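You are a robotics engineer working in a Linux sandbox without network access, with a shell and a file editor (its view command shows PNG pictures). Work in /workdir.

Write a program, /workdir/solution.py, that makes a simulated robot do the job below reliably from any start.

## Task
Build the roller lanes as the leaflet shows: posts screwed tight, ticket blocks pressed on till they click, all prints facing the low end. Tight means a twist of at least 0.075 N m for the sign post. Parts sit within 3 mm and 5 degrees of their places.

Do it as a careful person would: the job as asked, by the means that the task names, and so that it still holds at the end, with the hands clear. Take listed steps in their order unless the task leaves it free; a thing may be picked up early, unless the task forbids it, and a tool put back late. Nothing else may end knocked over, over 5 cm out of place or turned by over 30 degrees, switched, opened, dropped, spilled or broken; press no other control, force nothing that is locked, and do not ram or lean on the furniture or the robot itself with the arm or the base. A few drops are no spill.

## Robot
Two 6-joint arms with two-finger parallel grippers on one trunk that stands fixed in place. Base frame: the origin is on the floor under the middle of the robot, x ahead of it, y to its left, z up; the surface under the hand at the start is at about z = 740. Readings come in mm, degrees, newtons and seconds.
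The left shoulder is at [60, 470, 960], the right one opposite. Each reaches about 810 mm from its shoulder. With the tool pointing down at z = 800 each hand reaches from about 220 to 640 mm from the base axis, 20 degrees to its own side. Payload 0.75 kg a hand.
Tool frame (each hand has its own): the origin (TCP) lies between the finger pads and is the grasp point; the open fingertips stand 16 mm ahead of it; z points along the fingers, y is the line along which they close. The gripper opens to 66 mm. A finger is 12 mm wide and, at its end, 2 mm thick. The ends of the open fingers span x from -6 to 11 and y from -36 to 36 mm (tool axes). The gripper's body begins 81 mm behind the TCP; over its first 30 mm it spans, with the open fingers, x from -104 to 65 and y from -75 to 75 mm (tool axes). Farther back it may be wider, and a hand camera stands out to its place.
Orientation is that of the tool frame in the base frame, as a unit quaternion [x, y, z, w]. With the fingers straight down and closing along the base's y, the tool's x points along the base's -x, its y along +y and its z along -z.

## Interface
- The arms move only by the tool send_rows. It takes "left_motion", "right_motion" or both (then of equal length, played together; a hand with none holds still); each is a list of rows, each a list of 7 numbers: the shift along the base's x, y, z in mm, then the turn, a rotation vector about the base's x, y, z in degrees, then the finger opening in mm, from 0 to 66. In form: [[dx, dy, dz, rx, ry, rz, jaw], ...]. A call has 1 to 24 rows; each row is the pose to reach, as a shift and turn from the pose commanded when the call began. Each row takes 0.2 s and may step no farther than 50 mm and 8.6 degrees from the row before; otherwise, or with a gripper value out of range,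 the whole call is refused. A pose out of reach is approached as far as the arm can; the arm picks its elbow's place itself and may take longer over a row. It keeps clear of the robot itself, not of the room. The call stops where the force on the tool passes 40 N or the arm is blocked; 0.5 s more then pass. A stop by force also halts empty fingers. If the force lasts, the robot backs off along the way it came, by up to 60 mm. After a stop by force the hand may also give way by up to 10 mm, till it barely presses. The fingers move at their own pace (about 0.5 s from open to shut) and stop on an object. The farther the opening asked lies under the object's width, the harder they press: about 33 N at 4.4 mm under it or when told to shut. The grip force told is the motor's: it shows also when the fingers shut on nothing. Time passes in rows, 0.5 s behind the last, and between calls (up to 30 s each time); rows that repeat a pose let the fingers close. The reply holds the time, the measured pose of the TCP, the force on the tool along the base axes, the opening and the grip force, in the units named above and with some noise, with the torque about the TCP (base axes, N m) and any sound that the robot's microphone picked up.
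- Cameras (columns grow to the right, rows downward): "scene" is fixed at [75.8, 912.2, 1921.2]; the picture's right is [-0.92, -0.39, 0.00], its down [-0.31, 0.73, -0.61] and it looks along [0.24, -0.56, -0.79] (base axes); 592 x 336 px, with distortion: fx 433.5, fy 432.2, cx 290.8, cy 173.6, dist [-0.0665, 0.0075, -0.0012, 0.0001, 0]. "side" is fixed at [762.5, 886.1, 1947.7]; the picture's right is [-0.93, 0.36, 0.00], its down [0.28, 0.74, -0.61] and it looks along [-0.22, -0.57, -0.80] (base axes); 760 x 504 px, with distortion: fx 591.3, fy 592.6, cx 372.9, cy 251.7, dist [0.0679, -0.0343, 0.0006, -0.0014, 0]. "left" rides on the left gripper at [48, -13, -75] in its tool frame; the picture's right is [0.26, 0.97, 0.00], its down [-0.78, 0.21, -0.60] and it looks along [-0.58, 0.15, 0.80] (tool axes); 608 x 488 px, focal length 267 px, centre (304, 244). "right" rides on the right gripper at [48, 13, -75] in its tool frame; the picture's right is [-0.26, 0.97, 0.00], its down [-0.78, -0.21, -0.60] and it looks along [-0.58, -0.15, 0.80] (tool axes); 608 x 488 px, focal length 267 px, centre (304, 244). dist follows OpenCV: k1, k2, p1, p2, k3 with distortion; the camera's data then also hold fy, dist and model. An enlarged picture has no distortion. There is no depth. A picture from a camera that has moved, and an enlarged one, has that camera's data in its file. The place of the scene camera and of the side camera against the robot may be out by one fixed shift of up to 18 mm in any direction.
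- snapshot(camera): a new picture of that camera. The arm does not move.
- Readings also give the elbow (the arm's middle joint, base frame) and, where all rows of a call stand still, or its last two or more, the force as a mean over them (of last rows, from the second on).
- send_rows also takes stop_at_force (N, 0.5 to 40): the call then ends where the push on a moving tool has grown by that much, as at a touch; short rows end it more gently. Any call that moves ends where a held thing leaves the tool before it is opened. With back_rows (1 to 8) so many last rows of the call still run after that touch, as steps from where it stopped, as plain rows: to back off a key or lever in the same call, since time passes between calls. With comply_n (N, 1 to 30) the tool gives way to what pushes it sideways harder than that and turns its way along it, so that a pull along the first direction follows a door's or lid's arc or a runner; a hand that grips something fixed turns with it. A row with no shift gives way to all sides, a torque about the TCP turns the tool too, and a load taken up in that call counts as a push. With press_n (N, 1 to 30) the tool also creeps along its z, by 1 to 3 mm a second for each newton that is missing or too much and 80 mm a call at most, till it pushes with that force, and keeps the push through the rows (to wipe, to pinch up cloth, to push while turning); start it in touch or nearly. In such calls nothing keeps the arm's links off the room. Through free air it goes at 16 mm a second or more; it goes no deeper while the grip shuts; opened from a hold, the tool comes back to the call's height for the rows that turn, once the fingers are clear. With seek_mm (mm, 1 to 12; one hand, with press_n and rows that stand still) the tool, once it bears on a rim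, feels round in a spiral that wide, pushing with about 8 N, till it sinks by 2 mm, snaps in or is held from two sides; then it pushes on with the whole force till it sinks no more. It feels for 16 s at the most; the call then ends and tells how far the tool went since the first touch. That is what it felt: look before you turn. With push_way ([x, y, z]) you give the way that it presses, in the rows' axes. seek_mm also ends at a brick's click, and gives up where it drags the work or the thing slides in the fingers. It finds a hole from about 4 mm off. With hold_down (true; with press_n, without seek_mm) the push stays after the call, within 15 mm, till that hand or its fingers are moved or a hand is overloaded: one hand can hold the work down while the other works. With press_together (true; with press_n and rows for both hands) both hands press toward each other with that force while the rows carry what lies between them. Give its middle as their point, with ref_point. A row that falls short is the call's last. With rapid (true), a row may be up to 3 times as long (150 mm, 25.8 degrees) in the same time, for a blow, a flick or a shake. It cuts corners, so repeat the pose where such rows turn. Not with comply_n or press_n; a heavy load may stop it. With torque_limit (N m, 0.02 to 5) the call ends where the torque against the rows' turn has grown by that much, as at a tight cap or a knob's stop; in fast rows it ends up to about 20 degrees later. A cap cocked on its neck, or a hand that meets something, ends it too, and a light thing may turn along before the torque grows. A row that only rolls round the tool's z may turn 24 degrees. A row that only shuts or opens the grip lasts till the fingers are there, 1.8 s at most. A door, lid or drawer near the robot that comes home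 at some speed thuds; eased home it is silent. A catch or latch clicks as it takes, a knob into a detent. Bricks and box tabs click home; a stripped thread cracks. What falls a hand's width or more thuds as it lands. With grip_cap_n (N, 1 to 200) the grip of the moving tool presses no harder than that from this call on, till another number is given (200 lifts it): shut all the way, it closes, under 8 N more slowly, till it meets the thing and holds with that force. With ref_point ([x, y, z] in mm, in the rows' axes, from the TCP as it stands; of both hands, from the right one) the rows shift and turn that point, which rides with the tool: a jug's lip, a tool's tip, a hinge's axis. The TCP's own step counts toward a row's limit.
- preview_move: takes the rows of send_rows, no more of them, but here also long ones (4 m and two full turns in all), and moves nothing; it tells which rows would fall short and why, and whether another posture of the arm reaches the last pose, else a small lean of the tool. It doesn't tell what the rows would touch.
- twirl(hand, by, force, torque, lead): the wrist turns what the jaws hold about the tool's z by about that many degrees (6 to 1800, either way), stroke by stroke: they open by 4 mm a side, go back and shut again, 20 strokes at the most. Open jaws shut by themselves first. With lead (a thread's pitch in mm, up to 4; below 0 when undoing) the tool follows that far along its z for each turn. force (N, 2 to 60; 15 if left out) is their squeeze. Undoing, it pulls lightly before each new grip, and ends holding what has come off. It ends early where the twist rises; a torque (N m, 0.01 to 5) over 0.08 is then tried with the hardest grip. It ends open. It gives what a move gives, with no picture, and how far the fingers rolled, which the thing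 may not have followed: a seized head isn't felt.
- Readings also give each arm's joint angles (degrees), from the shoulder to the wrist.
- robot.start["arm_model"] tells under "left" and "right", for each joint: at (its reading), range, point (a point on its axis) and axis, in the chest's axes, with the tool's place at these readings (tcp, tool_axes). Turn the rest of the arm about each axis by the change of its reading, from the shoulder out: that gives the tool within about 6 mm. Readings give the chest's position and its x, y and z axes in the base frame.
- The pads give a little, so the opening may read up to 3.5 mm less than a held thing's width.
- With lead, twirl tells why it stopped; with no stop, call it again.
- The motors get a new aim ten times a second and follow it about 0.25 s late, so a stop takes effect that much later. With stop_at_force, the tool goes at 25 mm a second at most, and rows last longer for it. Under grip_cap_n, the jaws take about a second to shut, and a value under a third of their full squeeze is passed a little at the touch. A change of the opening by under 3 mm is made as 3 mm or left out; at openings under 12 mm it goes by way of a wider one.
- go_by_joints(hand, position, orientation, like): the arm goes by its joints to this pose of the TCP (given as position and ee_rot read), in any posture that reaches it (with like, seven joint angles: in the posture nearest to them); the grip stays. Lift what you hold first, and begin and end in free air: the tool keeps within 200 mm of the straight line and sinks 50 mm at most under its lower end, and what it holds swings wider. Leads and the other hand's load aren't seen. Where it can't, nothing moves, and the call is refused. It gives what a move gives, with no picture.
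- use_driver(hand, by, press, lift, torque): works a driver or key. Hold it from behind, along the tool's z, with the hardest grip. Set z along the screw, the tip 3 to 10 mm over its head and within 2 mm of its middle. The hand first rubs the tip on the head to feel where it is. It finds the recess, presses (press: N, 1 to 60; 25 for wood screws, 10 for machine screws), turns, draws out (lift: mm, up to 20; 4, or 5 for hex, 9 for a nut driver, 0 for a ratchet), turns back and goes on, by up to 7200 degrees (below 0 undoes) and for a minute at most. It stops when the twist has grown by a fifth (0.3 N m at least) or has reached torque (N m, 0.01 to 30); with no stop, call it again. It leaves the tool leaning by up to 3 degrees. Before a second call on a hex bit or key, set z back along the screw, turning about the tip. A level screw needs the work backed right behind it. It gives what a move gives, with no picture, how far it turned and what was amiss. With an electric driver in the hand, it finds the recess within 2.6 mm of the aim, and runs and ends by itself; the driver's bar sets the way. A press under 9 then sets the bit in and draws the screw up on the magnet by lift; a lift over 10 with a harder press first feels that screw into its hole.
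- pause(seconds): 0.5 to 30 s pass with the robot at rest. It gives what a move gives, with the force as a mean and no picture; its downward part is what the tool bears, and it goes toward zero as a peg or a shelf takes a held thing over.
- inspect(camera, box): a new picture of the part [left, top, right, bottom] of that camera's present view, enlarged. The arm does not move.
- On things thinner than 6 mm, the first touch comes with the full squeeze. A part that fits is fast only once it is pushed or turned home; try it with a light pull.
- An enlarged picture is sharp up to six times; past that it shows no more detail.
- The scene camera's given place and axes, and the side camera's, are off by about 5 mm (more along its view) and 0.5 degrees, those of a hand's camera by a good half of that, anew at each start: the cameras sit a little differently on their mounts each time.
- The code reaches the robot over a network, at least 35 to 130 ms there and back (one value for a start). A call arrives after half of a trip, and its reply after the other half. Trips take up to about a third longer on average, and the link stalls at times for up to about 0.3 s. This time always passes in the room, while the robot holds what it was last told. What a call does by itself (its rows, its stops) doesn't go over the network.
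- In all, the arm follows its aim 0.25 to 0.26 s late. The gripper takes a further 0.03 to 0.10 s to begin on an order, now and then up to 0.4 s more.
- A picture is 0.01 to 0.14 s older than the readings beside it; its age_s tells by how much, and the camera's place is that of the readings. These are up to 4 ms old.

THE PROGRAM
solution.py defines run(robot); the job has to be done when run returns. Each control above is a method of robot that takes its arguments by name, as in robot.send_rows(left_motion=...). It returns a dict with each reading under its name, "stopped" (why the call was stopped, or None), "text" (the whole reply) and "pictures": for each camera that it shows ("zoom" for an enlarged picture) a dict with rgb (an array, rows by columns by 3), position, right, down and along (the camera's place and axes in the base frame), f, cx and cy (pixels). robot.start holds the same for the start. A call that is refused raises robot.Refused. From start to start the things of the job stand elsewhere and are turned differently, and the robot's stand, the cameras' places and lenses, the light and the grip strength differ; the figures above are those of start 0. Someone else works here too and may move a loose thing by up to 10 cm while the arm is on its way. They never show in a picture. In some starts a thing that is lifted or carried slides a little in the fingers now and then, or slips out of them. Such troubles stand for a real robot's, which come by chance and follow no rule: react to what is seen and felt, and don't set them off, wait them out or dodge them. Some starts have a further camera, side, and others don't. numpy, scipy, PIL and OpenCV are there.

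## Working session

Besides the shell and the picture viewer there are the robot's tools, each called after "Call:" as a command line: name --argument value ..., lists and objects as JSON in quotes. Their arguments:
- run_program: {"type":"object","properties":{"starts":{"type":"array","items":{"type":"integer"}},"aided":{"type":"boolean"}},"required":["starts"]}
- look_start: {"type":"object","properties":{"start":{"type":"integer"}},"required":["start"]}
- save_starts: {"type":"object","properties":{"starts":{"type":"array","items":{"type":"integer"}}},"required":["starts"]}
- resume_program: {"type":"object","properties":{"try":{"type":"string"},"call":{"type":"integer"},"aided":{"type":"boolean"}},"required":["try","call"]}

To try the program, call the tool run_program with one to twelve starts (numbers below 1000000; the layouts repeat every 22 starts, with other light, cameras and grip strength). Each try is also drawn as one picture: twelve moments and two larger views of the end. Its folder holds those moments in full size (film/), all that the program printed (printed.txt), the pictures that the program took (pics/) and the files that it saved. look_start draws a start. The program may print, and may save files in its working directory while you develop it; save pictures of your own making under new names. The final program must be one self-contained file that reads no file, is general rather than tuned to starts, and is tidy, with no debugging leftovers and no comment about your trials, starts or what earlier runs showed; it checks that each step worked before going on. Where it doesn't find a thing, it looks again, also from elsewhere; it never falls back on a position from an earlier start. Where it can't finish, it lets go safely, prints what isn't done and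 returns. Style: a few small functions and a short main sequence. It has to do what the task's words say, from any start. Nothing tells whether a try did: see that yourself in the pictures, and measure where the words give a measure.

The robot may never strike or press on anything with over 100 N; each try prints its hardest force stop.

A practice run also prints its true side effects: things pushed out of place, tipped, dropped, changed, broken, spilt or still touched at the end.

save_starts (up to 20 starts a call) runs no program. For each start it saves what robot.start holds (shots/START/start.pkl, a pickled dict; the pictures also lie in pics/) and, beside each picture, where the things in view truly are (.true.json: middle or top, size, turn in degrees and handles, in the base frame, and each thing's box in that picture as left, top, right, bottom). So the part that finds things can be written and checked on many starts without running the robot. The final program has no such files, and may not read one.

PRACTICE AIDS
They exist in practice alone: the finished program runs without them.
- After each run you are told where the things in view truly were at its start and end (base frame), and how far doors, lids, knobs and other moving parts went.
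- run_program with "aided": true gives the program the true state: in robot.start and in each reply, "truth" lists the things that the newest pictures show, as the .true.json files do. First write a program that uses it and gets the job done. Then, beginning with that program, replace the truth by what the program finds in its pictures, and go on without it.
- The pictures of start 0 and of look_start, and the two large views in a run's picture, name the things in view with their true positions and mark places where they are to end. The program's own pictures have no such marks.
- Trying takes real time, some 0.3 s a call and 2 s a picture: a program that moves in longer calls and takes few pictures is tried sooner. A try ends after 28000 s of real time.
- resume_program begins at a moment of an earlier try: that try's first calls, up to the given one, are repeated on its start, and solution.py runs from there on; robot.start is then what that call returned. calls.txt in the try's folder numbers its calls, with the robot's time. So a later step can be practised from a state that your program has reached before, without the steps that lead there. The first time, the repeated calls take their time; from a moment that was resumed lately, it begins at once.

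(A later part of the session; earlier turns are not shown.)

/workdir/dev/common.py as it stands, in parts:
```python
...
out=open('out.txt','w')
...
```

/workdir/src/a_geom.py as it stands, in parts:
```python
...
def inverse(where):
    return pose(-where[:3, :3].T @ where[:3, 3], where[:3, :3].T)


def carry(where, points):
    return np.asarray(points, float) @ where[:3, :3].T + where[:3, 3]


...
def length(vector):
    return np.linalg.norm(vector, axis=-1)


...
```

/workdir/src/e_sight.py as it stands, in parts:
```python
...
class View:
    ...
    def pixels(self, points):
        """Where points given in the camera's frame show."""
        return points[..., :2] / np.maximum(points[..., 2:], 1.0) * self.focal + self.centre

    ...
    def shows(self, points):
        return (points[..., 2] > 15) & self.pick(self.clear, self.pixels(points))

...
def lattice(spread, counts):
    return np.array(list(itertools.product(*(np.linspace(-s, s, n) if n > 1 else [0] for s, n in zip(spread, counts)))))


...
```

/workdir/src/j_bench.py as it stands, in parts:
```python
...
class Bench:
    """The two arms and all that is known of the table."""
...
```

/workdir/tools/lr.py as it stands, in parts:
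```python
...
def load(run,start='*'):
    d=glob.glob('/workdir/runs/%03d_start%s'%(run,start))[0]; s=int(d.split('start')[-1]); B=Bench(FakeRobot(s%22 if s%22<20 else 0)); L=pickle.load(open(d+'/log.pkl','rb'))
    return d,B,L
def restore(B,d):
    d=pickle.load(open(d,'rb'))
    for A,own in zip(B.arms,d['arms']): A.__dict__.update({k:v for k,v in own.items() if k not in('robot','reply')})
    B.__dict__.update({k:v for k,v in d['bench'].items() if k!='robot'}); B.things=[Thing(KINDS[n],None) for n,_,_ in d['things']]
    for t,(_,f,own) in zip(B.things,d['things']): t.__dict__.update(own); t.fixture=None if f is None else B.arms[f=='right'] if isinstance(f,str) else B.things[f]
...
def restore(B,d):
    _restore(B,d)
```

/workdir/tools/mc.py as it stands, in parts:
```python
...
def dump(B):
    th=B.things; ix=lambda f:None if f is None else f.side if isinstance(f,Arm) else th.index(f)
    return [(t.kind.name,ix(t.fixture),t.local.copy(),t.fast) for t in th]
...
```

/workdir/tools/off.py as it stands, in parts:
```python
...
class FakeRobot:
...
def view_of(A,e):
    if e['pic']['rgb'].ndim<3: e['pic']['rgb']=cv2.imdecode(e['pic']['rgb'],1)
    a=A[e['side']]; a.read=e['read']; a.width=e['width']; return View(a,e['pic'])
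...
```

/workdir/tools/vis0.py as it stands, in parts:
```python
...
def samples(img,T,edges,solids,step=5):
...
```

```bash
cd /workdir; cat > tools/tt.sh <<'E'
#!/bin/bash
r=$1; shift; for s in ${@:-$(ls -d /workdir/runs/${r}_start* | sed 's/.*start//')}; do echo "## $s"; grep "^DROP\|^TROUBLE\|  stray\|^shove\|settled\|^GAVE\|^DONE\|Error" /workdir/runs/${r}_start$s/out.txt | grep -v "for practice" | sed "s/\[('.*//; s/; the comm.*//; s/\([0-9]\{2,3\}\)\.[0-9]*/\1/g; s/  */ /g; s/TROUBLE/T/" | cut -c1-110 | tr '\n' '|'; echo; done
E
chmod +x tools/tt.sh; tools/tt.sh 051; tail -3 runs/051_start26/out.txt | cut -c1-200; tail -3 runs/051_start26/printed.txt; cat tools/lr.py
```

```text
## 122
T the fingers missed the deck | settled [-0.52 0.35 0.8 ] 23|DROP rail (-48, -40) 100| stray header 0.68 [ 540 -530 764] [0.05 0.68]| stray rail 0.75 [419 97 769] [-0.03 -0.07 -0.12 0.15 0.75 0.16]|DROP roller (-48, 85) 100| stray header 0.81 [ 539 -530 765] [0.11 0.81]| stray roller 0.84 [529 134 772] [ 0.06 0.44 -0.01 0.39 0.04 0.05 -0.04 0.03 0.71 0.84 -0.87]|DROP roller (-48, 85) 120| stray header 0.81 [ 539 -529 765] [0. 0.81]| stray roller 0.84 [492 104 772 ] [ 0.01 0.33 0.04 0.39 0.02 0.09 0.84 -1.24]|T the roller lay badly |T the roller is not where it was | stray header 0.73 [ 538 -528 767] [0.05 0.73]|DROP orange block (135, -60) 70| stray orange block 0.97 [417 -67 754] [-0.66 0.97 0.93 0.64]|DROP stop (0, -130) 140| stray header 0.80 [ 539 -529 766] [0.03 0.8 ]| stray stop 0.25 [ 493 -338 771 ] [0.25 0.17 0.06]|T no stop is to be found | stray header 0.69 [ 539 -529 766] [-0.04 0.69]| stray stop 0.22 [ 645 -188 764] [ 0.22 -0.01 0.05]|T no stop is to be found | stray stop 0.27 [ 646 -188 762] [ 0.27 -0.1 0.11]|T no stop is to be found | stray stop 0.24 [ 490 -340 769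 ] [ 0.24 0.18 -0.01 -0.87]|T no stop is to be found | stray stop 0.36 [ 638 -192 772] [ 0.36 -0.09 0. -0.44]|T no stop is to be found |GAVE UP|
## 26
DROP post (50, 70) 80| stray post 0.54 [522 69 771] [-0.03 -0.08 -0.02 0.4 0.54 0.2 ]|T no post is to be found | stray post 0.33 [685 796 749] [-0.09 -0.16 -0. 0.33 -0.4 -2.29]|T no post is to be found | stray post 0.37 [499 802 748] [-0.06 -0.14 0.08 0.37 -0.33 -1.6 ]|T no post is to be found | stray post 0.62 [521 69 769 ] [-0.02 -0.1 0.05 0.12 0.62 -0.95]|
## 27
DROP post (0, 80) 70|DROP rail (-48, -40) 110| stray rail 0.87 [433 -23 769] [-0.05 0.18 0.21 0.31 0.87 0.42]|DROP roller (-30, 60) 90| stray roller 0.88 [398 -55 772] [-0.01 0.03 -0.03 0.29 -0.02 0.41 -0.01 0.02 0.73 0.88 0.13]|DROP roller (135, 20) 40| stray roller 0.86 [376 135 750] [ 0.05 0.09 -0.06 -0.04 0.09 -0.02 0.86 0.81 -1.99]|shove left [321 130 746 ] [76 13 0. ]|T the roller lay badly | stray roller 0.88 [441 133 750] [ 0.09 0.88 0.84 -1.99]|shove left [496 129 747 ] [-76 13 0. ]|T the roller lay badly | stray roller 0.87 [378 134 751] [ 0.08 0.83 0.87 -2.01]|shove left [324 134 746 ] [78 0. 0.]|T the roller lay badly | stray roller 0.91 [448 133 750] [ 0.06 0.91 0.87 -2.05]|shove left [503 128 746] [-76 13 0. ]|T the roller lay badly | stray roller 0.85 [394 133 750] [ 0.16 0.85 0.85 -2.05]|shove left [339 130 746] [76 13 0. ]|T the roller lay badly |GAVE UP|
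## 29
 settled [-1.23 -0.98 -0.53] 23|DROP rail (48, 60) 90| stray rail 0.70 [483 -88 801] [-0.1 -0.01 0.17 -0.04 0.7 -0.8 ]|T the rail is not where it was | stray rail 0.86 [479 -90 801] [-0.1 -0.01 0.16 -0.05 0.86 -0.11]|DROP roller (-48, 85) 110| stray roller 0.81 [516 -5.51 773] [ 0.19 0.43 -0.05 0.12 0.02 0.01 -0.02 0.01 0.81 0.65]| settled [ 0.17 -0.56 1.97] 25|T the roller lay badly |DROP roller (-30, 60) 80| stray roller 0.91 [404 2.27 771] [-0.03 0.11 0.04 0.4 -0.02 0.05 0.91 -2.06]| stray roller 0.88 [404 2.47 771] [-0.01 0.04 -0.05 0.43 -0.05 0.12 0.88 0.87 0.87]|T the yellow block doesn't sit well | stray yellow block 0.98 [292 -11 777] [0.48 0.54 0.98 0.48]|DROP orange block (48, -100) 90| stray orange block 0.98 [ 296 -107 777] [0.29 0.98 0.93]|DROP stop (0, -130) 90| stray stop 0.53 [308 -20 795] [0.05 0.07 0.29 0.53 0.05]|T no stop is to be found | stray stop 0.10 [337 -16 799] [-0.08 -0.09 0.1 ]|T no stop is to be found | stray stop 0.25 [330 -2.78 797] [ 0.03 -0.11 0.25]|T no stop is to be found | stray stop 0.59 [320 0.67 805] [ 0.22 0.24 0.15 0.59 -0.81]| stray stop 0.55 [320 0.84 812] [0.23 0.19 0.27 0.52 0.55]|T no stop is to be found | stray stop 0.66 [317 -18 791] [-0.04 -0.14 0.31 0.66 -1.26]| stray stop 0.78 [317 -17 788] [ 0.09 -0.12 0.31 0.78 0.57 0.34]|DROP header (0, 165) 120| stray header 0.84 [575 -70 781] [0.34 0.84]|T the fingers missed the header | stray header 0.94 [602 -57 778] [0.32 0.94 0.68]|T the fingers missed the header | stray header 0.85 [603 -65 777] [0.08 0.85 0.56]| stray header 1.01 [603 -65 778] [0.29 1.01 1.01 0.56]|T the header lay badly |DONE troubles 16|
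## 34
 settled [0.06 0.61 0.64] 23|DROP post (0, 80) 70| stray post 0.69 [568 73 768] [-0.1 0.08 0.12 0.51 0.69 0.51]|T the post is not where it was |T the post is out of reach | stray post 0.67 [880 754 752] [-0.1 -0.12 -0.09 0.67 0.29 0.18]|ValueError: a cannot be empty unless no samples are taken|
## 40
DROP rail (-48, -40) 110| stray rail 0.89 [475 -5.14 774] [-0.1 -0.13 0.21 0.17 0.89 0.32]|DROP roller (135, 20) 70| stray roller 0.84 [356 143 750] [ 0.09 0.09 0.03 -0.02 -0.02 -0.03 0.08 -0. 0.84 0.83 -0.77]|DROP roller (48, 85) 100| stray roller 0.85 [355 142 749] [ 0.24 0.08 0.03 0.16 -0. 0.41 0.85 0.82 0.4 ]| stray roller 0.49 [340 42 794] [ 0.08 0.08 0.02 0.18 0.03 0.37 0.49 -0.86]|T no roller is to be found | stray roller 0.59 [333 45 797] [ 0.59 0.49 -1.83]|T no roller is to be found | stray roller 0.75 [778 29 752] [0.58 0.75 0.36 0.37]|ValueError: a cannot be empty unless no samples are taken|
## 42
 settled [-0.46 0.21 0.37] 23|DROP post (0, 80) 90| stray roller 0.86 [288 270 752] [-0.19 0.29 -0.03 0.01 -0.28 -0.2 -0.1 -0.07 0.86 0.34]| stray post 0.56 [506 225 772] [-0.03 -0.04 -0.01 0.56 -1.09]|T no post is to be found | stray roller 0.83 [287 271 753 ] [-0.15 0.29 -0.04 -0.01 -0.28 -0.21 -0.11 -0.06 0.83 0.39]| stray post 0.54 [668 565 751 ] [-0.04 -0.1 0.01 0.54 -0.24 -1.01]|T no post is to be found | stray roller 0.89 [287 271 754] [-0.13 0.32 -0.04 0.03 -0.28 -0.26 -0.06 -0.09 0.89 0.4 ]| stray post 0.57 [686 727 747] [-0.01 -0.07 0.26 0.57 -0.25 -0.06]|T no post is to be found | stray roller 0.83 [287 271 752] [-0.02 -0.03 -0.05 -0.04 -0.16 -0.12 0.03 -0.06 0.83 0.83 0.46]| stray post 0.66 [503 228 771] [-0.13 -0.07 0.09 0.61 0.66 -2.11]| stray post 0.65 [839 779 747 ] [-0.1 -0.05 -0.04 0.65 0.58 0.54 0.44]|T the post is out of reach | stray roller 0.85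 [287 271 753] [-0.1 0.04 0.09 -0.04 -0.17 -0.21 -0.1 -0.1 0.85 0.85 0.36]| stray post 0.70 [499 226 772] [-0.01 -0.15 0.11 0.65 0.7 -2.2 ]| stray post 0.62 [503 227 770] [-0.08 -0.14 0.06 0.57 0.53 0.62 0.38]|T the left arm was stopped: stopped in row 5 (left hand): the arm was blocked (hand on something outside)|GAVE UP|
## 55
DROP post (-130, 0) 90| stray post 0.32 [392 237 785] [-0.03 -0.06 0.11 0.24 0.32]|T no post is to be found | stray post 0.36 [747 805 748] [ 0.02 -0.01 0.08 0.36]|T no post is to be found | stray post 0.64 [534 -97 806] [-0.12 -0.13 0.07 0.19 -0.51 0.64]| stray post 0.34 [529 -98 807] [-0.08 -0.1 0.03 0.34 0.34 0.28 -0.28]|T no post is to be found | stray post 0.68 [720 580 781] [-0.08 -0.1 0.1 0.21 0.68 0.67]| stray post 0.48 [719 574 786] [-0.13 -0.07 0.12 0.45 0.48 0.39 0.29]|T no post is to be found |GAVE UP|
    tint 0.39 0.18 0.00
    tint 0.52 0.00 0.00
    tint 0.48 1.00 0.00
from off import *
import off
def load(run,start='*'):
    d=glob.glob('/workdir/runs/%03d_start%s'%(run,start))[0]; s=int(d.split('start')[-1]); B=Bench(FakeRobot(s%22 if s%22<20 else 0)); L=pickle.load(open(d+'/log.pkl','rb'))
    return d,B,L
def restore(B,d):
    d=pickle.load(open(d,'rb'))
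    for A,own in zip(B.arms,d['arms']): A.__dict__.update({k:v for k,v in own.items() if k not in('robot','reply')})
    B.__dict__.update({k:v for k,v in d['bench'].items() if k!='robot'}); B.things=[Thing(KINDS[n],None) for n,_,_ in d['things']]
    for t,(_,f,own) in zip(B.things,d['things']): t.__dict__.update(own); t.fixture=None if f is None else B.arms[f=='right'] if isinstance(f,str) else B.things[f]
def views(B,L,n):
    A=dict(zip(('left','right'),B.arms)); return [view_of(A,e) for e in L if e['kind']=='pic' and e['n']==n]
def before(d,B,n):
    """restores the last checkpoint before picture n"""
    import re
    call=None
    for l in open(d+'/out.txt'):
        if l.startswith('== call'): call=int(l.split()[2])
        if '[s%03d]'%n in l: break
    restore(B,d+'/ck%04d.pkl'%call)
_restore=restore
def restore(B,d):
    _restore(B,d)
```

```bash
cd /workdir; dmesg 2>/dev/null | tail -3; free -m | head -2; for s in 26 34 42 27; do grep -A1 -m2 "stray post" runs/051_start$s/out.txt | grep -o "s[0-9][0-9][0-9]" | tr '\n' ' '; grep -m2 CENSUS runs/051_start$s/out.txt | grep -o "('sign post[^)]*)" | tr '\n' ' '; ls runs/051_start$s | grep stray | tr '\n' ' '; echo; done; sed -n 1,54p dev/common.py | grep -n "def snap" -A6 | cut -c1-260; sed -n 1,107p src/h_find.py; grep -n "def colours" -B2 -A28 src/e_sight.py
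```

```text
               total        used        free      shared  buff/cache   available
Mem:            3984         365        3054          13         809        3619
s006 s017 stray006.pkl stray017.pkl stray020.pkl stray023.pkl stray024.pkl 
s028 s046 stray028.pkl stray046.pkl stray047.pkl 
s013 s027 stray012.pkl stray013.pkl stray026.pkl stray027.pkl stray030.pkl stray031.pkl stray034.pkl stray035.pkl stray036.pkl stray039.pkl stray040.pkl stray041.pkl 
stray032.pkl stray053.pkl stray067.pkl stray099.pkl stray102.pkl stray105.pkl stray108.pkl 
24:def snap(A,box=None,tag=''):
25-    v=_snap(A,box)
26-    LOG.append(dict(kind='pic',side=A.side,read=A.read.copy(),width=A.width,tag=tag,n=SHOWN[0]+1,pic=dict(rgb=cv2.imencode('.jpg',v.rgb,[1,97])[1],f=v.focal,cx=v.centre[0]+.5,cy=v.centre[1]+.5,**dict(zip(('right','down','along','position'),(A.forward(A.read
27-START=os.getcwd().split('start')[-1]
28-class Spy:
29-    def __init__(s,robot): s.robot=robot; s.start=robot.start; s.Refused=robot.Refused; s.last=robot.start
30-    def __getattr__(s,name):


# ---------------------------------------------------------------- finding things

SURE, LIKELY, DOUBTFUL = 0.9, 0.66, 0.6
CHANCE = np.random.default_rng(0)


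def mosaic(views, colours, z):
    """How much of some colours the views show over each cell of the table, at a height."""
    total, weight, grid = 0.0, 1e-16, np.float32(GRID + z * UP)
    for view in views:
        into = np.float32(inverse(view.camera))
        seen = cv2.transform(grid, into[:3])
        at = np.float32(view.pixels(seen))
        masks = np.uint8(np.dstack([view.clear, np.any([view.colours[colour] for colour in colours], 0)]))
        clear, coloured = cv2.split(cv2.remap(masks, at, None, cv2.INTER_NEAREST))
        trust = clear * (seen[..., 2] > 15) / np.einsum("ijk,ijk->ij", seen, seen) ** 2
        total, weight = total + trust * coloured, weight + trust
    return np.float32(total / weight)


def patches(mask, least, area):
    """The parts of a mask that are at least so wide and so large."""
    wide = grown(1 - grown(1 - np.uint8(mask), least / 2), least / 2)
    _, labels, stats, _ = cv2.connectedComponentsWithStats(wide)
    return wide * (stats[labels, cv2.CC_STAT_AREA] * CELL ** 2 > area)


def filled(points, size=SIZE):
    return cv2.fillConvexPoly(np.zeros(size[::-1], np.float32), cv2.convexHull(np.int32(points)), 1)


def best_cover(mask, points):
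    """The flat pose at which the outline of some points covers a mask best, with least of the mask around it."""
    half, best = int(length(points[:, :2]).max() / CELL) + 8, (-np.inf, None)
    for yaw in np.arange(0, 180, 6):
        inside = filled(np.rint(carry(flat(0, 0, 0, yaw), points)[:, :2] / CELL + half), (2 * half + 1,) * 2)
        around = grown(inside, 14) - grown(inside, 4)
        score = cv2.filter2D(mask, -1, inside / inside.sum() - 0.8 * around / around.sum(), borderType=0)
        at = np.unravel_index(score.argmax(), score.shape)
        if score[at] > best[0]:
            best = score[at], flat(*GRID[at], yaw)
    return best


def facing(camera, place, mark):
    """How squarely a camera looks at a mark."""
    middle, across, up, _ = mark
    return unit(carry(inverse(place), camera[:3, 3]) - middle) @ unit(np.cross(across, up))


def marks_agree(view, kind, place):
    """From 1 down to -1 for each mark in view: whether prints and holes show where they should, and only there."""
    total, grid = 0.0, lattice((1, 1), (15, 15))
    for mark in kind.marks:
        middle, across, up, sign = mark
        seen = carry(inverse(view.camera) @ place, middle + grid @ [across, up])
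        shown = view.shows(seen)
        if facing(view.camera, place, mark) > 0.3 and shown.mean() > 0.75:
            light = view.pick(view.smooth, view.pixels(seen[shown]))[:, :2].sum(1)
            ramp = np.c_[grid[shown], np.ones(len(light))]
            share, faint = (50, 0.38) if kind.name == "header" else (12, 0.11)
            dim, bright = np.percentile(light / (ramp @ np.linalg.lstsq(ramp, light, rcond=None)[0]), [share, 85])
            total += sign * np.clip(1.8 * ((1 - dim / bright) / faint - 1), -1, 1)
    return total


def best_fit(views, shape, guess, lattices, spread, hiders=(), reaches=(10, 6, 4, 3, 2, 2)):
    """The best fit from a guess and from scans round it, which grow wider while no fit is good."""
    fits = [Fit(views, shape, guess, spread, reaches, hiders)]
    for steps in lattices:
        starts = scan(views[0], shape, guess, steps, hiders)
        fits += [Fit(views, shape, start, spread, reaches, hiders) for start in starts]
        best = max(fits, key=lambda fit: fit.count * fit.share)
        if best.share > 0.68:
            break
    return best


def challenge(views, shape, fit, steps, spread, hiders=()):
    """A fit, or a clearly better one that lies some steps off or is slid along the shape's length."""
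    ways = unit(shape.edges[:, 1] - shape.edges[:, 0])
    along = ways[abs(ways @ np.linalg.eigh(np.cov(shape.cloud.T))[1][:, 2]).argmax()]
    for moves, tries in ((steps, 12), (np.outer(np.arange(-45, 45, 0.5), np.r_[along, 0, 0, 0]), 3)):
        starts = scan(views[-1], shape, fit.place, moves, hiders, tries) if fit.share < 0.86 else []
        rivals = [Fit(views, shape, start, spread, (8, 5, 3, 2, 2), hiders) for start in starts]
        better = [rival for rival in rivals if rival.share > max(fit.share + 0.08, 0.6) and rival.count > fit.count]
        fit = max(better, key=lambda rival: rival.count * rival.share, default=fit)
        if better: say("  challenged %.2f" % fit.share)
    return fit


def consensus(views, kind, shape, base, rest, hiders):
    """How well the nearest views show a thing that rests near a base, and the pose that they give it."""
    def worth(view):
        seen = carry(inverse(view.camera) @ base @ rest, shape.cloud)
        return view.shows(seen).mean() ** 2 / length(seen).mean()

    views, steps = sorted(views, key=worth)[-3:], flat_lattice(10, 9, 4, 3)
    fits = [best_fit([view], shape.at(rest), base, [steps], (4, 4, 3, 1, 2, 3), hiders, (5, 3, 2)) for view in views]
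    weights = np.array([fit.count * fit.share for fit in fits]) + 1e-6
    shares = [fit.share + 0.1 * marks_agree(view, kind, fit.place @ rest) for view, fit in zip(views, fits)]
    step = np.average([step_of(inverse(base) @ fit.place) for fit in fits], 0, weights)
    return np.average(shares, weights=weights), stepped(base, step) @ rest


103-
104-    @cached_property
105:    def colours(self):
106-        """Masks of the colours of the job, with the table's wood for a white balance."""
107-        wooden = (abs(self.tints - self.arm.wood) < (0.12, 0.15, 0.7)).all(2)
108-        wood = np.median(self.tints[wooden], 0) if wooden.mean() > 0.08 else self.arm.wood
109-        red, blue, light = np.moveaxis(self.tints - wood + (0.2, -0.32, 0), 2, 0)
110-        plain = (abs(red + 0.02) < 0.12) & (abs(blue) < 0.13) | (self.smooth.min(2) > 240)
111-        warm = red + 0.1 * (self.smooth[..., 0] > 245)
112-        masks = dict(wood=(abs(red - 0.2) < 0.12) & (abs(blue + 0.34) < 0.17), white=plain & (light > 0.1),
113-                     grey=plain & (abs(light + 0.25) < 0.5), dark=plain & (light < -0.5), blue=abs(blue - 0.4) < 0.2,
114-                     navy=blue > 0.62, yellow=(blue < -0.3) & (blue + 3 * red < -0.22),
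115-                     orange=(blue < -0.33) & (warm > 0.36) & (warm - blue / 2 > 0.6),
116-                     red=(blue > -0.2) & (red > 0.3), pale=plain & (light > -0.5))
117-        for printed in ("navy", "yellow", "orange"):
118-            masks[printed] = cv2.morphologyEx(np.uint8(masks[printed]), cv2.MORPH_CLOSE, np.ones((21, 21))) > 0
119-        return masks
120-
121-    @cached_property
122-    def slopes(self):
123-        """The strongest colour change at each pixel, as a vector of length up to 1."""
124-        change = np.stack([cv2.Sobel(self.smooth, -1, 1 - k, k) / 8 for k in (0, 1)], -1)
125-        change = np.take_along_axis(change, length(change).argmax(2)[..., None, None], 2)[:, :, 0]
126-        contrast = length(change) / (self.smooth.mean(2) + 25)
127-        return unit(change) * ((contrast - 0.01) / 0.05).clip(0, 1)[..., None]
128-
129-
130-def balance(arm, views):
131-    """Takes the warmest of the large areas on the table to be wood, for the white balance of an arm's camera."""
132-    spots = corners(range(300, 800, 8), range(-700, 700, 8), [TABLE])
133-    seen = [(view, carry(inverse(view.camera), spots)) for view in views if view.arm is arm]
```

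```bash
cd /workdir/tools; cat > sc.py <<'E'
"""stray cases: state and views as find_stray had them"""
from lr import *
import re,os
G=off.__dict__
def case(run,start,n):
    f='/workdir/tmp/case_%d_%d_%d.pkl'%(run,start,n); d='/workdir/runs/%03d_start%d'%(run,start)
    if not os.path.exists(f):
        if os.path.exists(d+'/log.pkl'):
            L=[e for e in pickle.load(open(d+'/log.pkl','rb')) if e['kind']=='pic']
            P=[e for e in L if e['n']==n]; m=n
            while len([e for e in L if e['n']==m])<20: m-=1
            if m<n: P=[e for e in L if e['n']==m][-22:-10]+P
            pickle.dump(P[-22:],open(f,'wb'))
    B=Bench(FakeRobot(0)); restore(B,d+'/stray%03d.pkl'%n); A=dict(zip(('left','right'),B.arms))
    return B,[view_of(A,e) for e in pickle.load(open(f,'rb'))]
def crops(V,p,n=6,r=90,size=240,shapes=(),hiders=()):
    out=[]
    def worth(v): s=carry(inverse(v.camera),p+lattice((40,40,0),(3,3,1))); return v.shows(s).mean()**2/length(s).mean()
    for v in sorted(V,key=worth)[::-1][:n]:
        s=carry(inverse(v.camera),p); u=v.pixels(s); h=r*v.focal/s[2]; k=size/2/h
        im=cv2.warpAffine(v.rgb[...,::-1],np.array([[k,0,size/2-k*u[0]],[0,k,size/2-k*u[1]]]),(size,size),flags=cv2.INTER_CUBIC)
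        for (shape,w),col in zip(shapes,((0,0,255),(0,255,0))):
            for q in (v.pixels(carry(inverse(v.camera)@w,v.samples(shape,w,hiders)[0]))-u)*k+size/2: cv2.circle(im,tuple(map(int,q)),1,col,-1)
        out.append(im)
    return np.hstack(out)
if __name__=='__main__':
    rows=[]
    for a in sys.argv[1:]:
        x=list(map(int,a.split(':'))); B,V=case(*x[:3]); rows.append(crops(V,np.array(x[3:],float)))
    cv2.imwrite('../tmp/m.jpg',np.vstack(rows))
E
python3 sc.py 51:34:28:568:73:768 51:42:13:503:227:770 $(cd ../runs/051_start40; grep -A1 "stray roller 0.49" out.txt | grep -o "s[0-9][0-9][0-9]" | sed 's/s0*//; s/.*/51:40:&:339:44:800/') $(cd ../runs/051_start29; grep -A1 "stray stop 0.53" out.txt | grep -o "s[0-9][0-9][0-9]" | sed 's/s0*//; s/.*/51:29:&:317:-17:790/'); ls ../tmp/case*; grep -A12 "DROP post" ../runs/051_start27/out.txt | cut -c1-120 | grep -v CENSUS;  grep -A8 "stray post 0.69" ../runs/051_start34/out.txt | cut -c1-160 | grep -v CENSUS
```

```text
../tmp/case_51_29_132.pkl
../tmp/case_51_34_28.pkl
../tmp/case_51_40_69.pkl
../tmp/case_51_42_13.pkl
DROP post (0, 80) 70
TROUBLE dropped for practice [('build', 2272), ('install', 1968), ('insert', 2421)]
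    [s010]
    [s011]
  locate deck [1.03]
  locate mat [1.16]
  locate holder [1.07]
  locate yellow block [1.2]
  locate orange block [1.15]
  locate header [1.05]
  locate roller [1.04 1.05 1.07 1.06 1.01 1.04 1.03 0.98]
  stray post 0.69 [568.76  73.22 768.28] [-0.1   0.08  0.12  0.51  0.69  0.51]
    [s028]
== call 377 clock 713.4 real 705 stock
== call 379 clock 714.6 real 706 deck
plan post [568.76  73.22 768.28] 7.6 left [ 0 -8] [  7.74  -7.74   9.48 -29.36 -70.88 -38.26]
  part post 0.71 44 [-0.75  3.06  0.01  0.03  0.01 -1.64]
    [s029]
```

View /workdir/tmp/m.jpg

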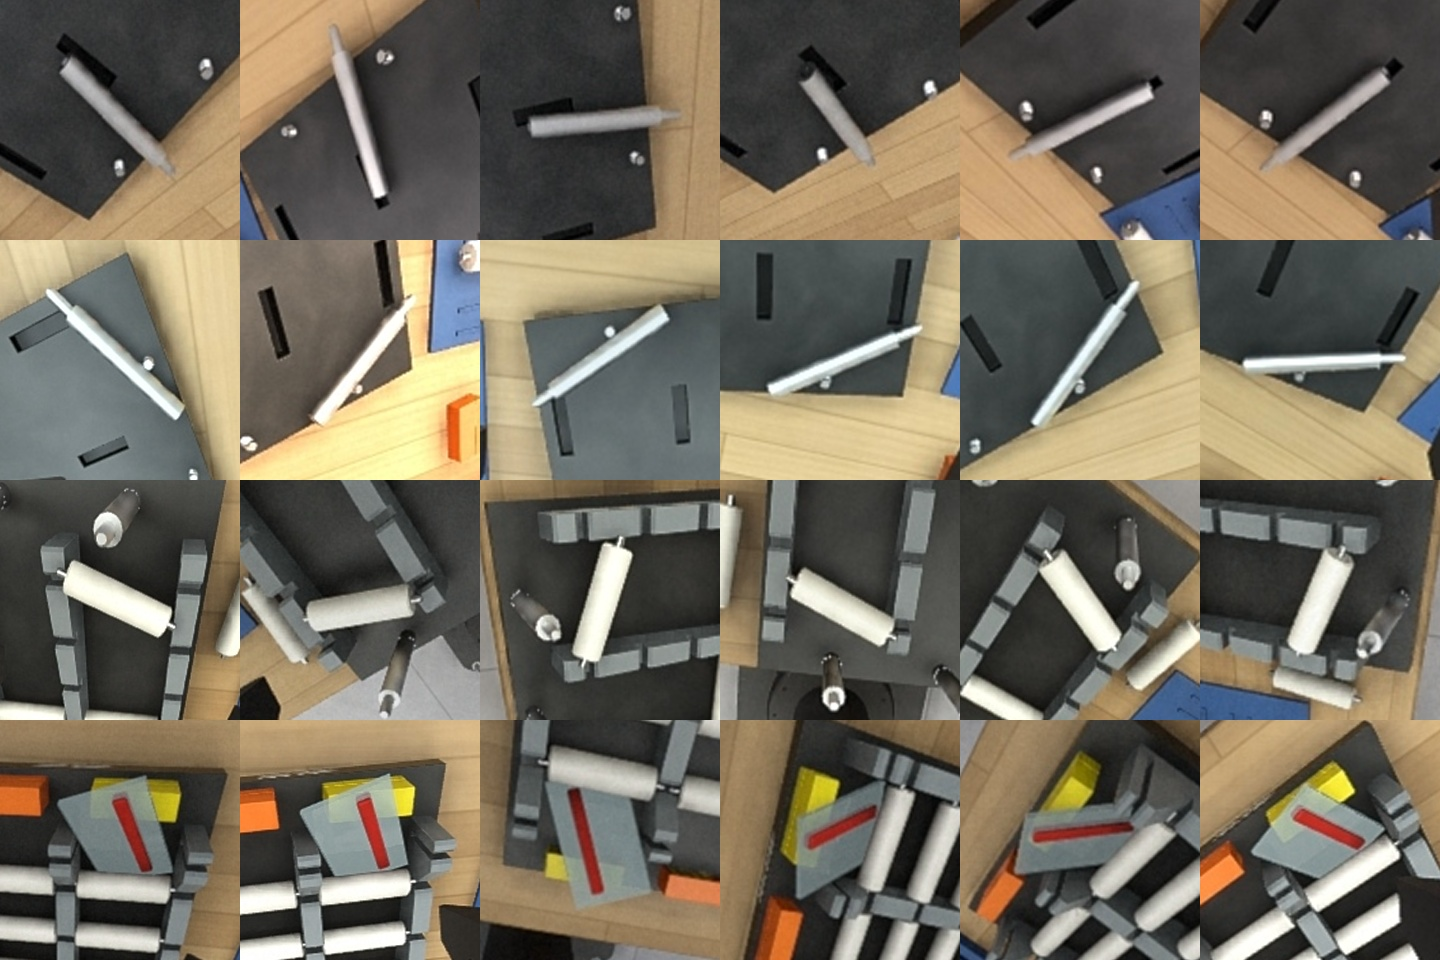

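```bash
cd /workdir; ls; wc -l src/*.py; ls tools dev bak; cat build.sh
```

```text
bak
build.sh
dev
pics
runs
shots
solution.py
src
start0
tmp
tools
   102 src/a_geom.py
    97 src/b_shapes.py
    44 src/c_parts.py
   212 src/d_arm.py
   200 src/e_sight.py
    30 src/f_calib.py
   187 src/g_world.py
   204 src/h_find.py
   210 src/i_plan.py
   362 src/j_bench.py
   322 src/k_skills.py
   224 src/l_fasten.py
   109 src/m_main.py
  2303 total
bak:
j_skills_old.py
solution_049.py
src_021414
src_ctx10
src_ctx5
src_ctx5a
src_ctx6
src_ctx7
src_r37
src_r39
src_r40
src_r41
src_r42
src_r43
src_r44
src_r45
src_r47
src_r48
src_r49

dev:
base0.py
base1.py
chaos.py
chaos2.py
common.py
e1.py
e10.py
e11.py
e12.py
e13.py
e14.py
e15.py
e16.py
e2.py
e20.py
e3.py
e4.py
e5.py
e6.py
e7.py
e8.py
e9.py
sidetest.py
stoptest.py

tools:
aud.py
cases.py
dry.py
dryall.sh
e1.py
e200.py
e201.py
e202.py
e203.py
e204.py
e205.py
e80.py
e81.py
e82.py
e83.py
e84.py
e85.py
e86.py
e87.py
e88.py
e89.py
e90.py
e91.py
e92.py
e93.py
e94.py
ed.py
held.py
kin0.py
lay.py
lr.py
mc.py
mc2.py
mc3.py
mcr.sh
mkcases.py
mont.py
off.py
pp.py
rep.py
sc.py
ss.py
st.py
stats.py
strip.py
sv.py
t1.py
t10.py
t100.py
t101.py
t102.py
t103.py
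t104.py
t105.py
t106.py
t107.py
t108.py
t109.py
t11.py
t110.py
t111.py
t112.py
t113.py
t114.py
t115.py
t116.py
t117.py
t118.py
t119.py
t12.py
t120.py
t121.py
t122.py
t13.py
t130.py
t131.py
t132.py
t133.py
t134.py
t135.py
t136.py
t137.py
t14.py
t140.py
t141.py
t15.py
t16.py
t17.py
t18.py
t19.py
t2.py
t20.py
t21.py
t22.py
t23.py
t24.py
t3.py
t30.py
t31.py
t32.py
t33.py
t34.py
t35.py
t36.py
t37.py
t38.py
t39.py
t4.py
t40.py
t41.py
t42.py
t43.py
t44.py
t45.py
t46.py
t47.py
t48.py
t49.py
t5.py
t50.py
t51.py
t52.py
t53.py
t54.py
t55.py
t56.py
t57.py
t58.py
t59.py
t6.py
t60.py
t61.py
t62.py
t63.py
t64.py
t65.py
t66.py
t6b.py
t7.py
t70.py
t71.py
t72.py
t73.py
t74.py
t75.py
t76.py
t77.py
t8.py
t80.py
t81.py
t82.py
t83.py
t84.py
t85.py
t86.py
t87.py
t88.py
t9.py
t90.py
t91.py
t92.py
t93.py
t94.py
t95.py
t96.py
t97.py
t98.py
t99.py
top.py
tr.sh
tt.sh
two.sh
util.py
vis0.py
#!/bin/bash
cd /workdir
cat src/*.py "$@" > solution.py
python3 -m py_compile solution.py && rm -rf __pycache__
```

```bash
cd /workdir; cat src/h_find.py
```

```text
# ---------------------------------------------------------------- finding things

SURE, LIKELY, DOUBTFUL = 0.9, 0.66, 0.6
CHANCE = np.random.default_rng(0)


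def mosaic(views, colours, z):
    """How much of some colours the views show over each cell of the table, at a height."""
    total, weight, grid = 0.0, 1e-16, np.float32(GRID + z * UP)
    for view in views:
        into = np.float32(inverse(view.camera))
        seen = cv2.transform(grid, into[:3])
        at = np.float32(view.pixels(seen))
        masks = np.uint8(np.dstack([view.clear, np.any([view.colours[colour] for colour in colours], 0)]))
        clear, coloured = cv2.split(cv2.remap(masks, at, None, cv2.INTER_NEAREST))
        trust = clear * (seen[..., 2] > 15) / np.einsum("ijk,ijk->ij", seen, seen) ** 2
        total, weight = total + trust * coloured, weight + trust
    return np.float32(total / weight)


def patches(mask, least, area):
    """The parts of a mask that are at least so wide and so large."""
    wide = grown(1 - grown(1 - np.uint8(mask), least / 2), least / 2)
    _, labels, stats, _ = cv2.connectedComponentsWithStats(wide)
    return wide * (stats[labels, cv2.CC_STAT_AREA] * CELL ** 2 > area)


def filled(points, size=SIZE):
    return cv2.fillConvexPoly(np.zeros(size[::-1], np.float32), cv2.convexHull(np.int32(points)), 1)


def best_cover(mask, points):
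    """The flat pose at which the outline of some points covers a mask best, with least of the mask around it."""
    half, best = int(length(points[:, :2]).max() / CELL) + 8, (-np.inf, None)
    for yaw in np.arange(0, 180, 6):
        inside = filled(np.rint(carry(flat(0, 0, 0, yaw), points)[:, :2] / CELL + half), (2 * half + 1,) * 2)
        around = grown(inside, 14) - grown(inside, 4)
        score = cv2.filter2D(mask, -1, inside / inside.sum() - 0.8 * around / around.sum(), borderType=0)
        at = np.unravel_index(score.argmax(), score.shape)
        if score[at] > best[0]:
            best = score[at], flat(*GRID[at], yaw)
    return best


def facing(camera, place, mark):
    """How squarely a camera looks at a mark."""
    middle, across, up, _ = mark
    return unit(carry(inverse(place), camera[:3, 3]) - middle) @ unit(np.cross(across, up))


def marks_agree(view, kind, place):
    """From 1 down to -1 for each mark in view: whether prints and holes show where they should, and only there."""
    total, grid = 0.0, lattice((1, 1), (15, 15))
    for mark in kind.marks:
        middle, across, up, sign = mark
        seen = carry(inverse(view.camera) @ place, middle + grid @ [across, up])
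        shown = view.shows(seen)
        if facing(view.camera, place, mark) > 0.3 and shown.mean() > 0.75:
            light = view.pick(view.smooth, view.pixels(seen[shown]))[:, :2].sum(1)
            ramp = np.c_[grid[shown], np.ones(len(light))]
            share, faint = (50, 0.38) if kind.name == "header" else (12, 0.11)
            dim, bright = np.percentile(light / (ramp @ np.linalg.lstsq(ramp, light, rcond=None)[0]), [share, 85])
            total += sign * np.clip(1.8 * ((1 - dim / bright) / faint - 1), -1, 1)
    return total


def best_fit(views, shape, guess, lattices, spread, hiders=(), reaches=(10, 6, 4, 3, 2, 2)):
    """The best fit from a guess and from scans round it, which grow wider while no fit is good."""
    fits = [Fit(views, shape, guess, spread, reaches, hiders)]
    for steps in lattices:
        starts = scan(views[0], shape, guess, steps, hiders)
        fits += [Fit(views, shape, start, spread, reaches, hiders) for start in starts]
        best = max(fits, key=lambda fit: fit.count * fit.share)
        if best.share > 0.68:
            break
    return best


def challenge(views, shape, fit, steps, spread, hiders=()):
    """A fit, or a clearly better one that lies some steps off or is slid along the shape's length."""
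    ways = unit(shape.edges[:, 1] - shape.edges[:, 0])
    along = ways[abs(ways @ np.linalg.eigh(np.cov(shape.cloud.T))[1][:, 2]).argmax()]
    for moves, tries in ((steps, 12), (np.outer(np.arange(-45, 45, 0.5), np.r_[along, 0, 0, 0]), 3)):
        starts = scan(views[-1], shape, fit.place, moves, hiders, tries) if fit.share < 0.86 else []
        rivals = [Fit(views, shape, start, spread, (8, 5, 3, 2, 2), hiders) for start in starts]
        better = [rival for rival in rivals if rival.share > max(fit.share + 0.08, 0.6) and rival.count > fit.count]
        fit = max(better, key=lambda rival: rival.count * rival.share, default=fit)
        if better: say("  challenged %.2f" % fit.share)
    return fit


def consensus(views, kind, shape, base, rest, hiders):
    """How well the nearest views show a thing that rests near a base, and the pose that they give it."""
    def worth(view):
        seen = carry(inverse(view.camera) @ base @ rest, shape.cloud)
        return view.shows(seen).mean() ** 2 / length(seen).mean()

    views, steps = sorted(views, key=worth)[-3:], flat_lattice(10, 9, 4, 3)
    fits = [best_fit([view], shape.at(rest), base, [steps], (4, 4, 3, 1, 2, 3), hiders, (5, 3, 2)) for view in views]
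    weights = np.array([fit.count * fit.share for fit in fits]) + 1e-6
    shares = [fit.share + 0.1 * marks_agree(view, kind, fit.place @ rest) for view, fit in zip(views, fits)]
    step = np.average([step_of(inverse(base) @ fit.place) for fit in fits], 0, weights)
    return np.average(shares, weights=weights), stepped(base, step) @ rest


def locate(views, kind, shape, count, free, ground, hiders):
    """Scores and places for so many things of a kind on the free cells of the table, or for as many as show."""
    outlines, places = [carry(rest, kind.painted.cloud) for rest in kind.rests[:3]], []
    masks = [mosaic(views, kind.colours, TABLE + np.clip(14, top / 2, top)) for top in np.max(outlines, 1)[:, 2]]
    for _ in range(count + 3):
        found = []
        for rest, points, mask in zip(kind.rests, outlines, masks):
            cover, where = best_cover(mask * free, points)
            covered = filled(cells(carry(where, points)))
            for flip in (0, 180) if cover > 0.3 else ():
                base = where @ flat(0, 0, np.average(ground.clip(0, TRAY_TOP), weights=covered), flip)
                share, place = consensus(views, kind, shape, base, rest, hiders)
                found.append((share + 0.2 * cover - kind.unusual * (rest is not kind.rests[0]), place, covered))
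        if not found or sum(score > SURE for score, _ in places) == count:
            break
        score, place, covered = max(found, key=lambda f: f[0])
        free = free * (1 - grown(covered, 2))
        places.append((score, place))
    say("  locate", kind.name, np.array([score for score, _ in places]))
    return [(score, place) for score, place in sorted(places, key=lambda p: -p[0])[:count] if score > LIKELY]


def unexplained(view, colour, things, free):
    """What speaks for a stray part at each pixel over the free cells: colour and edges that no known part explains."""
    into, ends = inverse(view.camera), GRID[::50, ::50].reshape(-1, 3) + TABLE * UP
    ends = ends[carry(into, ends)[:, 2] > 50]
    warp = cv2.findHomography(np.float32(cells(ends)), view.pixels(carry(into, ends)))[0]
    seen = view.clear * cv2.warpPerspective(np.float32(free), warp, tuple(view.size))
    parts = sum(view.cover(thing.shape, into @ thing.place) for thing in things if thing.kind.entry)
    known = cv2.dilate(np.uint8(parts), np.ones((5, 5))) > 0
    coloured = cv2.dilate(cv2.erode(np.uint8(view.colours[colour]), np.ones((3, 3))), np.ones((7, 7)))
    return np.float32([seen * np.where(known, 0.2 * coloured, 1.3 * coloured - 0.3),
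                       seen * np.where(known, 0.3, 1) * length(view.slopes)]).transpose(1, 2, 0)


def twins(kind, place):
    """The poses that give a part much the same outline: slid along and rolled round its length, and end for end."""
    sizes = np.ptp(kind.shape.cloud, axis=0)
    across, _, along = np.eye(3)[np.argsort(sizes)]
    slides = [pose(share * sizes * along) for share in (-0.2, 0, 0.2)]
    return np.array([place @ a @ b @ c for a, b, c in itertools.product(slides, spins(along, 45), spins(across, 180))])


def breed(views, signs, kind, tops, spots, turns, spreads, edges):
    """Evolves lines of poses of a part that rests on some tops; gives the best of each line and how well it shows."""
    points = CHANCE.choice(kind.shape.cloud, 70)
    weights = np.c_[kind.painted.distance(points) < 0.1, np.full(len(points), edges)] / len(points)
    for spread in spreads:
        cloud = (points - kind.pivot) @ turns.swapaxes(-1, -2) + spots[..., None, :]
        gap = (cloud[..., 2] - under(tops, cloud)).min(-1)
        fall = (gap - gap.clip(0, 14))[..., None] * UP
        cloud, spots = cloud - fall[..., None, :], spots - fall
        blurred = [cv2.GaussianBlur(sign, (0, 0), spread / 2) for sign in signs]
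        shown = sum(view.pick(sign, view.pixels(carry(inverse(view.camera), cloud)))
                    for view, sign in zip(views, blurred))
        scores = (shown * weights).sum((-2, -1)) * np.exp(-((spots[..., 2] - under(tops, spots)) / 130) ** 2)
        best = np.arange(len(scores))[:, None], np.argsort(-scores)[:, np.arange(250) % min(scores.shape[1], 25)]
        spots, turns = spots[best], turns[best]
        found = sorted(zip(scores.max(1), map(pose, spots[:, 0], turns[:, 0])), key=lambda find: -find[0])
        noise = CHANCE.normal(0, spread, (2, *spots.shape)) * CHANCE.uniform(size=(*spots.shape[:2], 1))
        spots, turns = spots + noise[0], turn(1.5 * noise[1].reshape(-1, 3)).reshape(turns.shape) @ turns
    return found


def hunt(views, kind, things, free):
    """Rough poses for a part where most of its colour is unexplained."""
    signs, tops = [unexplained(view, kind.colours[0], things, free) for view in views], -grown(-heights(things), 4)
    spots = GRID[free * grown(tops, 50) > TABLE]
    turns = Rotation.random(30000, 0).as_matrix().reshape(15, -1, 3, 3)
    score, place = breed(views, signs, kind, tops, CHANCE.choice(spots, turns.shape[:2]), turns, (12, 10, 8), 0)[0]
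    say("  hunt", kind.name, "%.2f" % score, place[:3, 3])
    if score < 0.2:
        return []
    turns = turns[:, :600]
    place = breed(views, signs, kind, tops, np.tile(place[:3, 3], (15, 600, 1)), turns, (10, 8, 6, 5, 4, 3), 0.5)[0][1]
    lines = twins(kind, place)[:, None]
    found = breed(views, signs, kind, tops, lines[..., :3, 3], lines[..., :3, :3], (8, 6, 5, 4, 3, 3, 2, 2), 2)
    return [place @ pose(-kind.pivot) for _, place in found[:8]]


def make_out(views, kind, guesses, hiders):
    """How well the views show a part in the best of some rough poses, and the pose that they give it."""
    def worth(view):
        return len(view.samples(kind.shape, guesses[0], hiders)[0])

    near, centred = sorted(views, key=worth)[-5:], kind.shape.at(pose(-kind.middle))
    fits = [Fit(near, centred, guess @ pose(kind.middle), (4, 4, 4, 6, 6, 6), (10, 6, 4, 3), hiders)
            for guess in guesses]
    place = max(fits, key=lambda fit: fit.count * fit.share).place
    base = flat(*place[:3, 3], yaw_of(place))
    share, place = consensus(near, kind, kind.shape, base, inverse(base) @ place @ pose(-kind.middle), hiders)
    inside = carry(place, (kind.painted.cloud + kind.pivot) / 2)
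    tint = np.median([view.pick(view.colours[kind.colours[0]], view.pixels(carry(inverse(view.camera), inside))).mean()
                      for view in near])
    buried = sum((shape.distance(carry(inverse(at), inside)) < 0).mean() for shape, at in hiders)
    say("    tint", "%.2f %.2f %.2f" % (share, tint, buried))
    return share - max(0.3 - tint, 0) - 3 * max(buried - 0.03, 0), place
```

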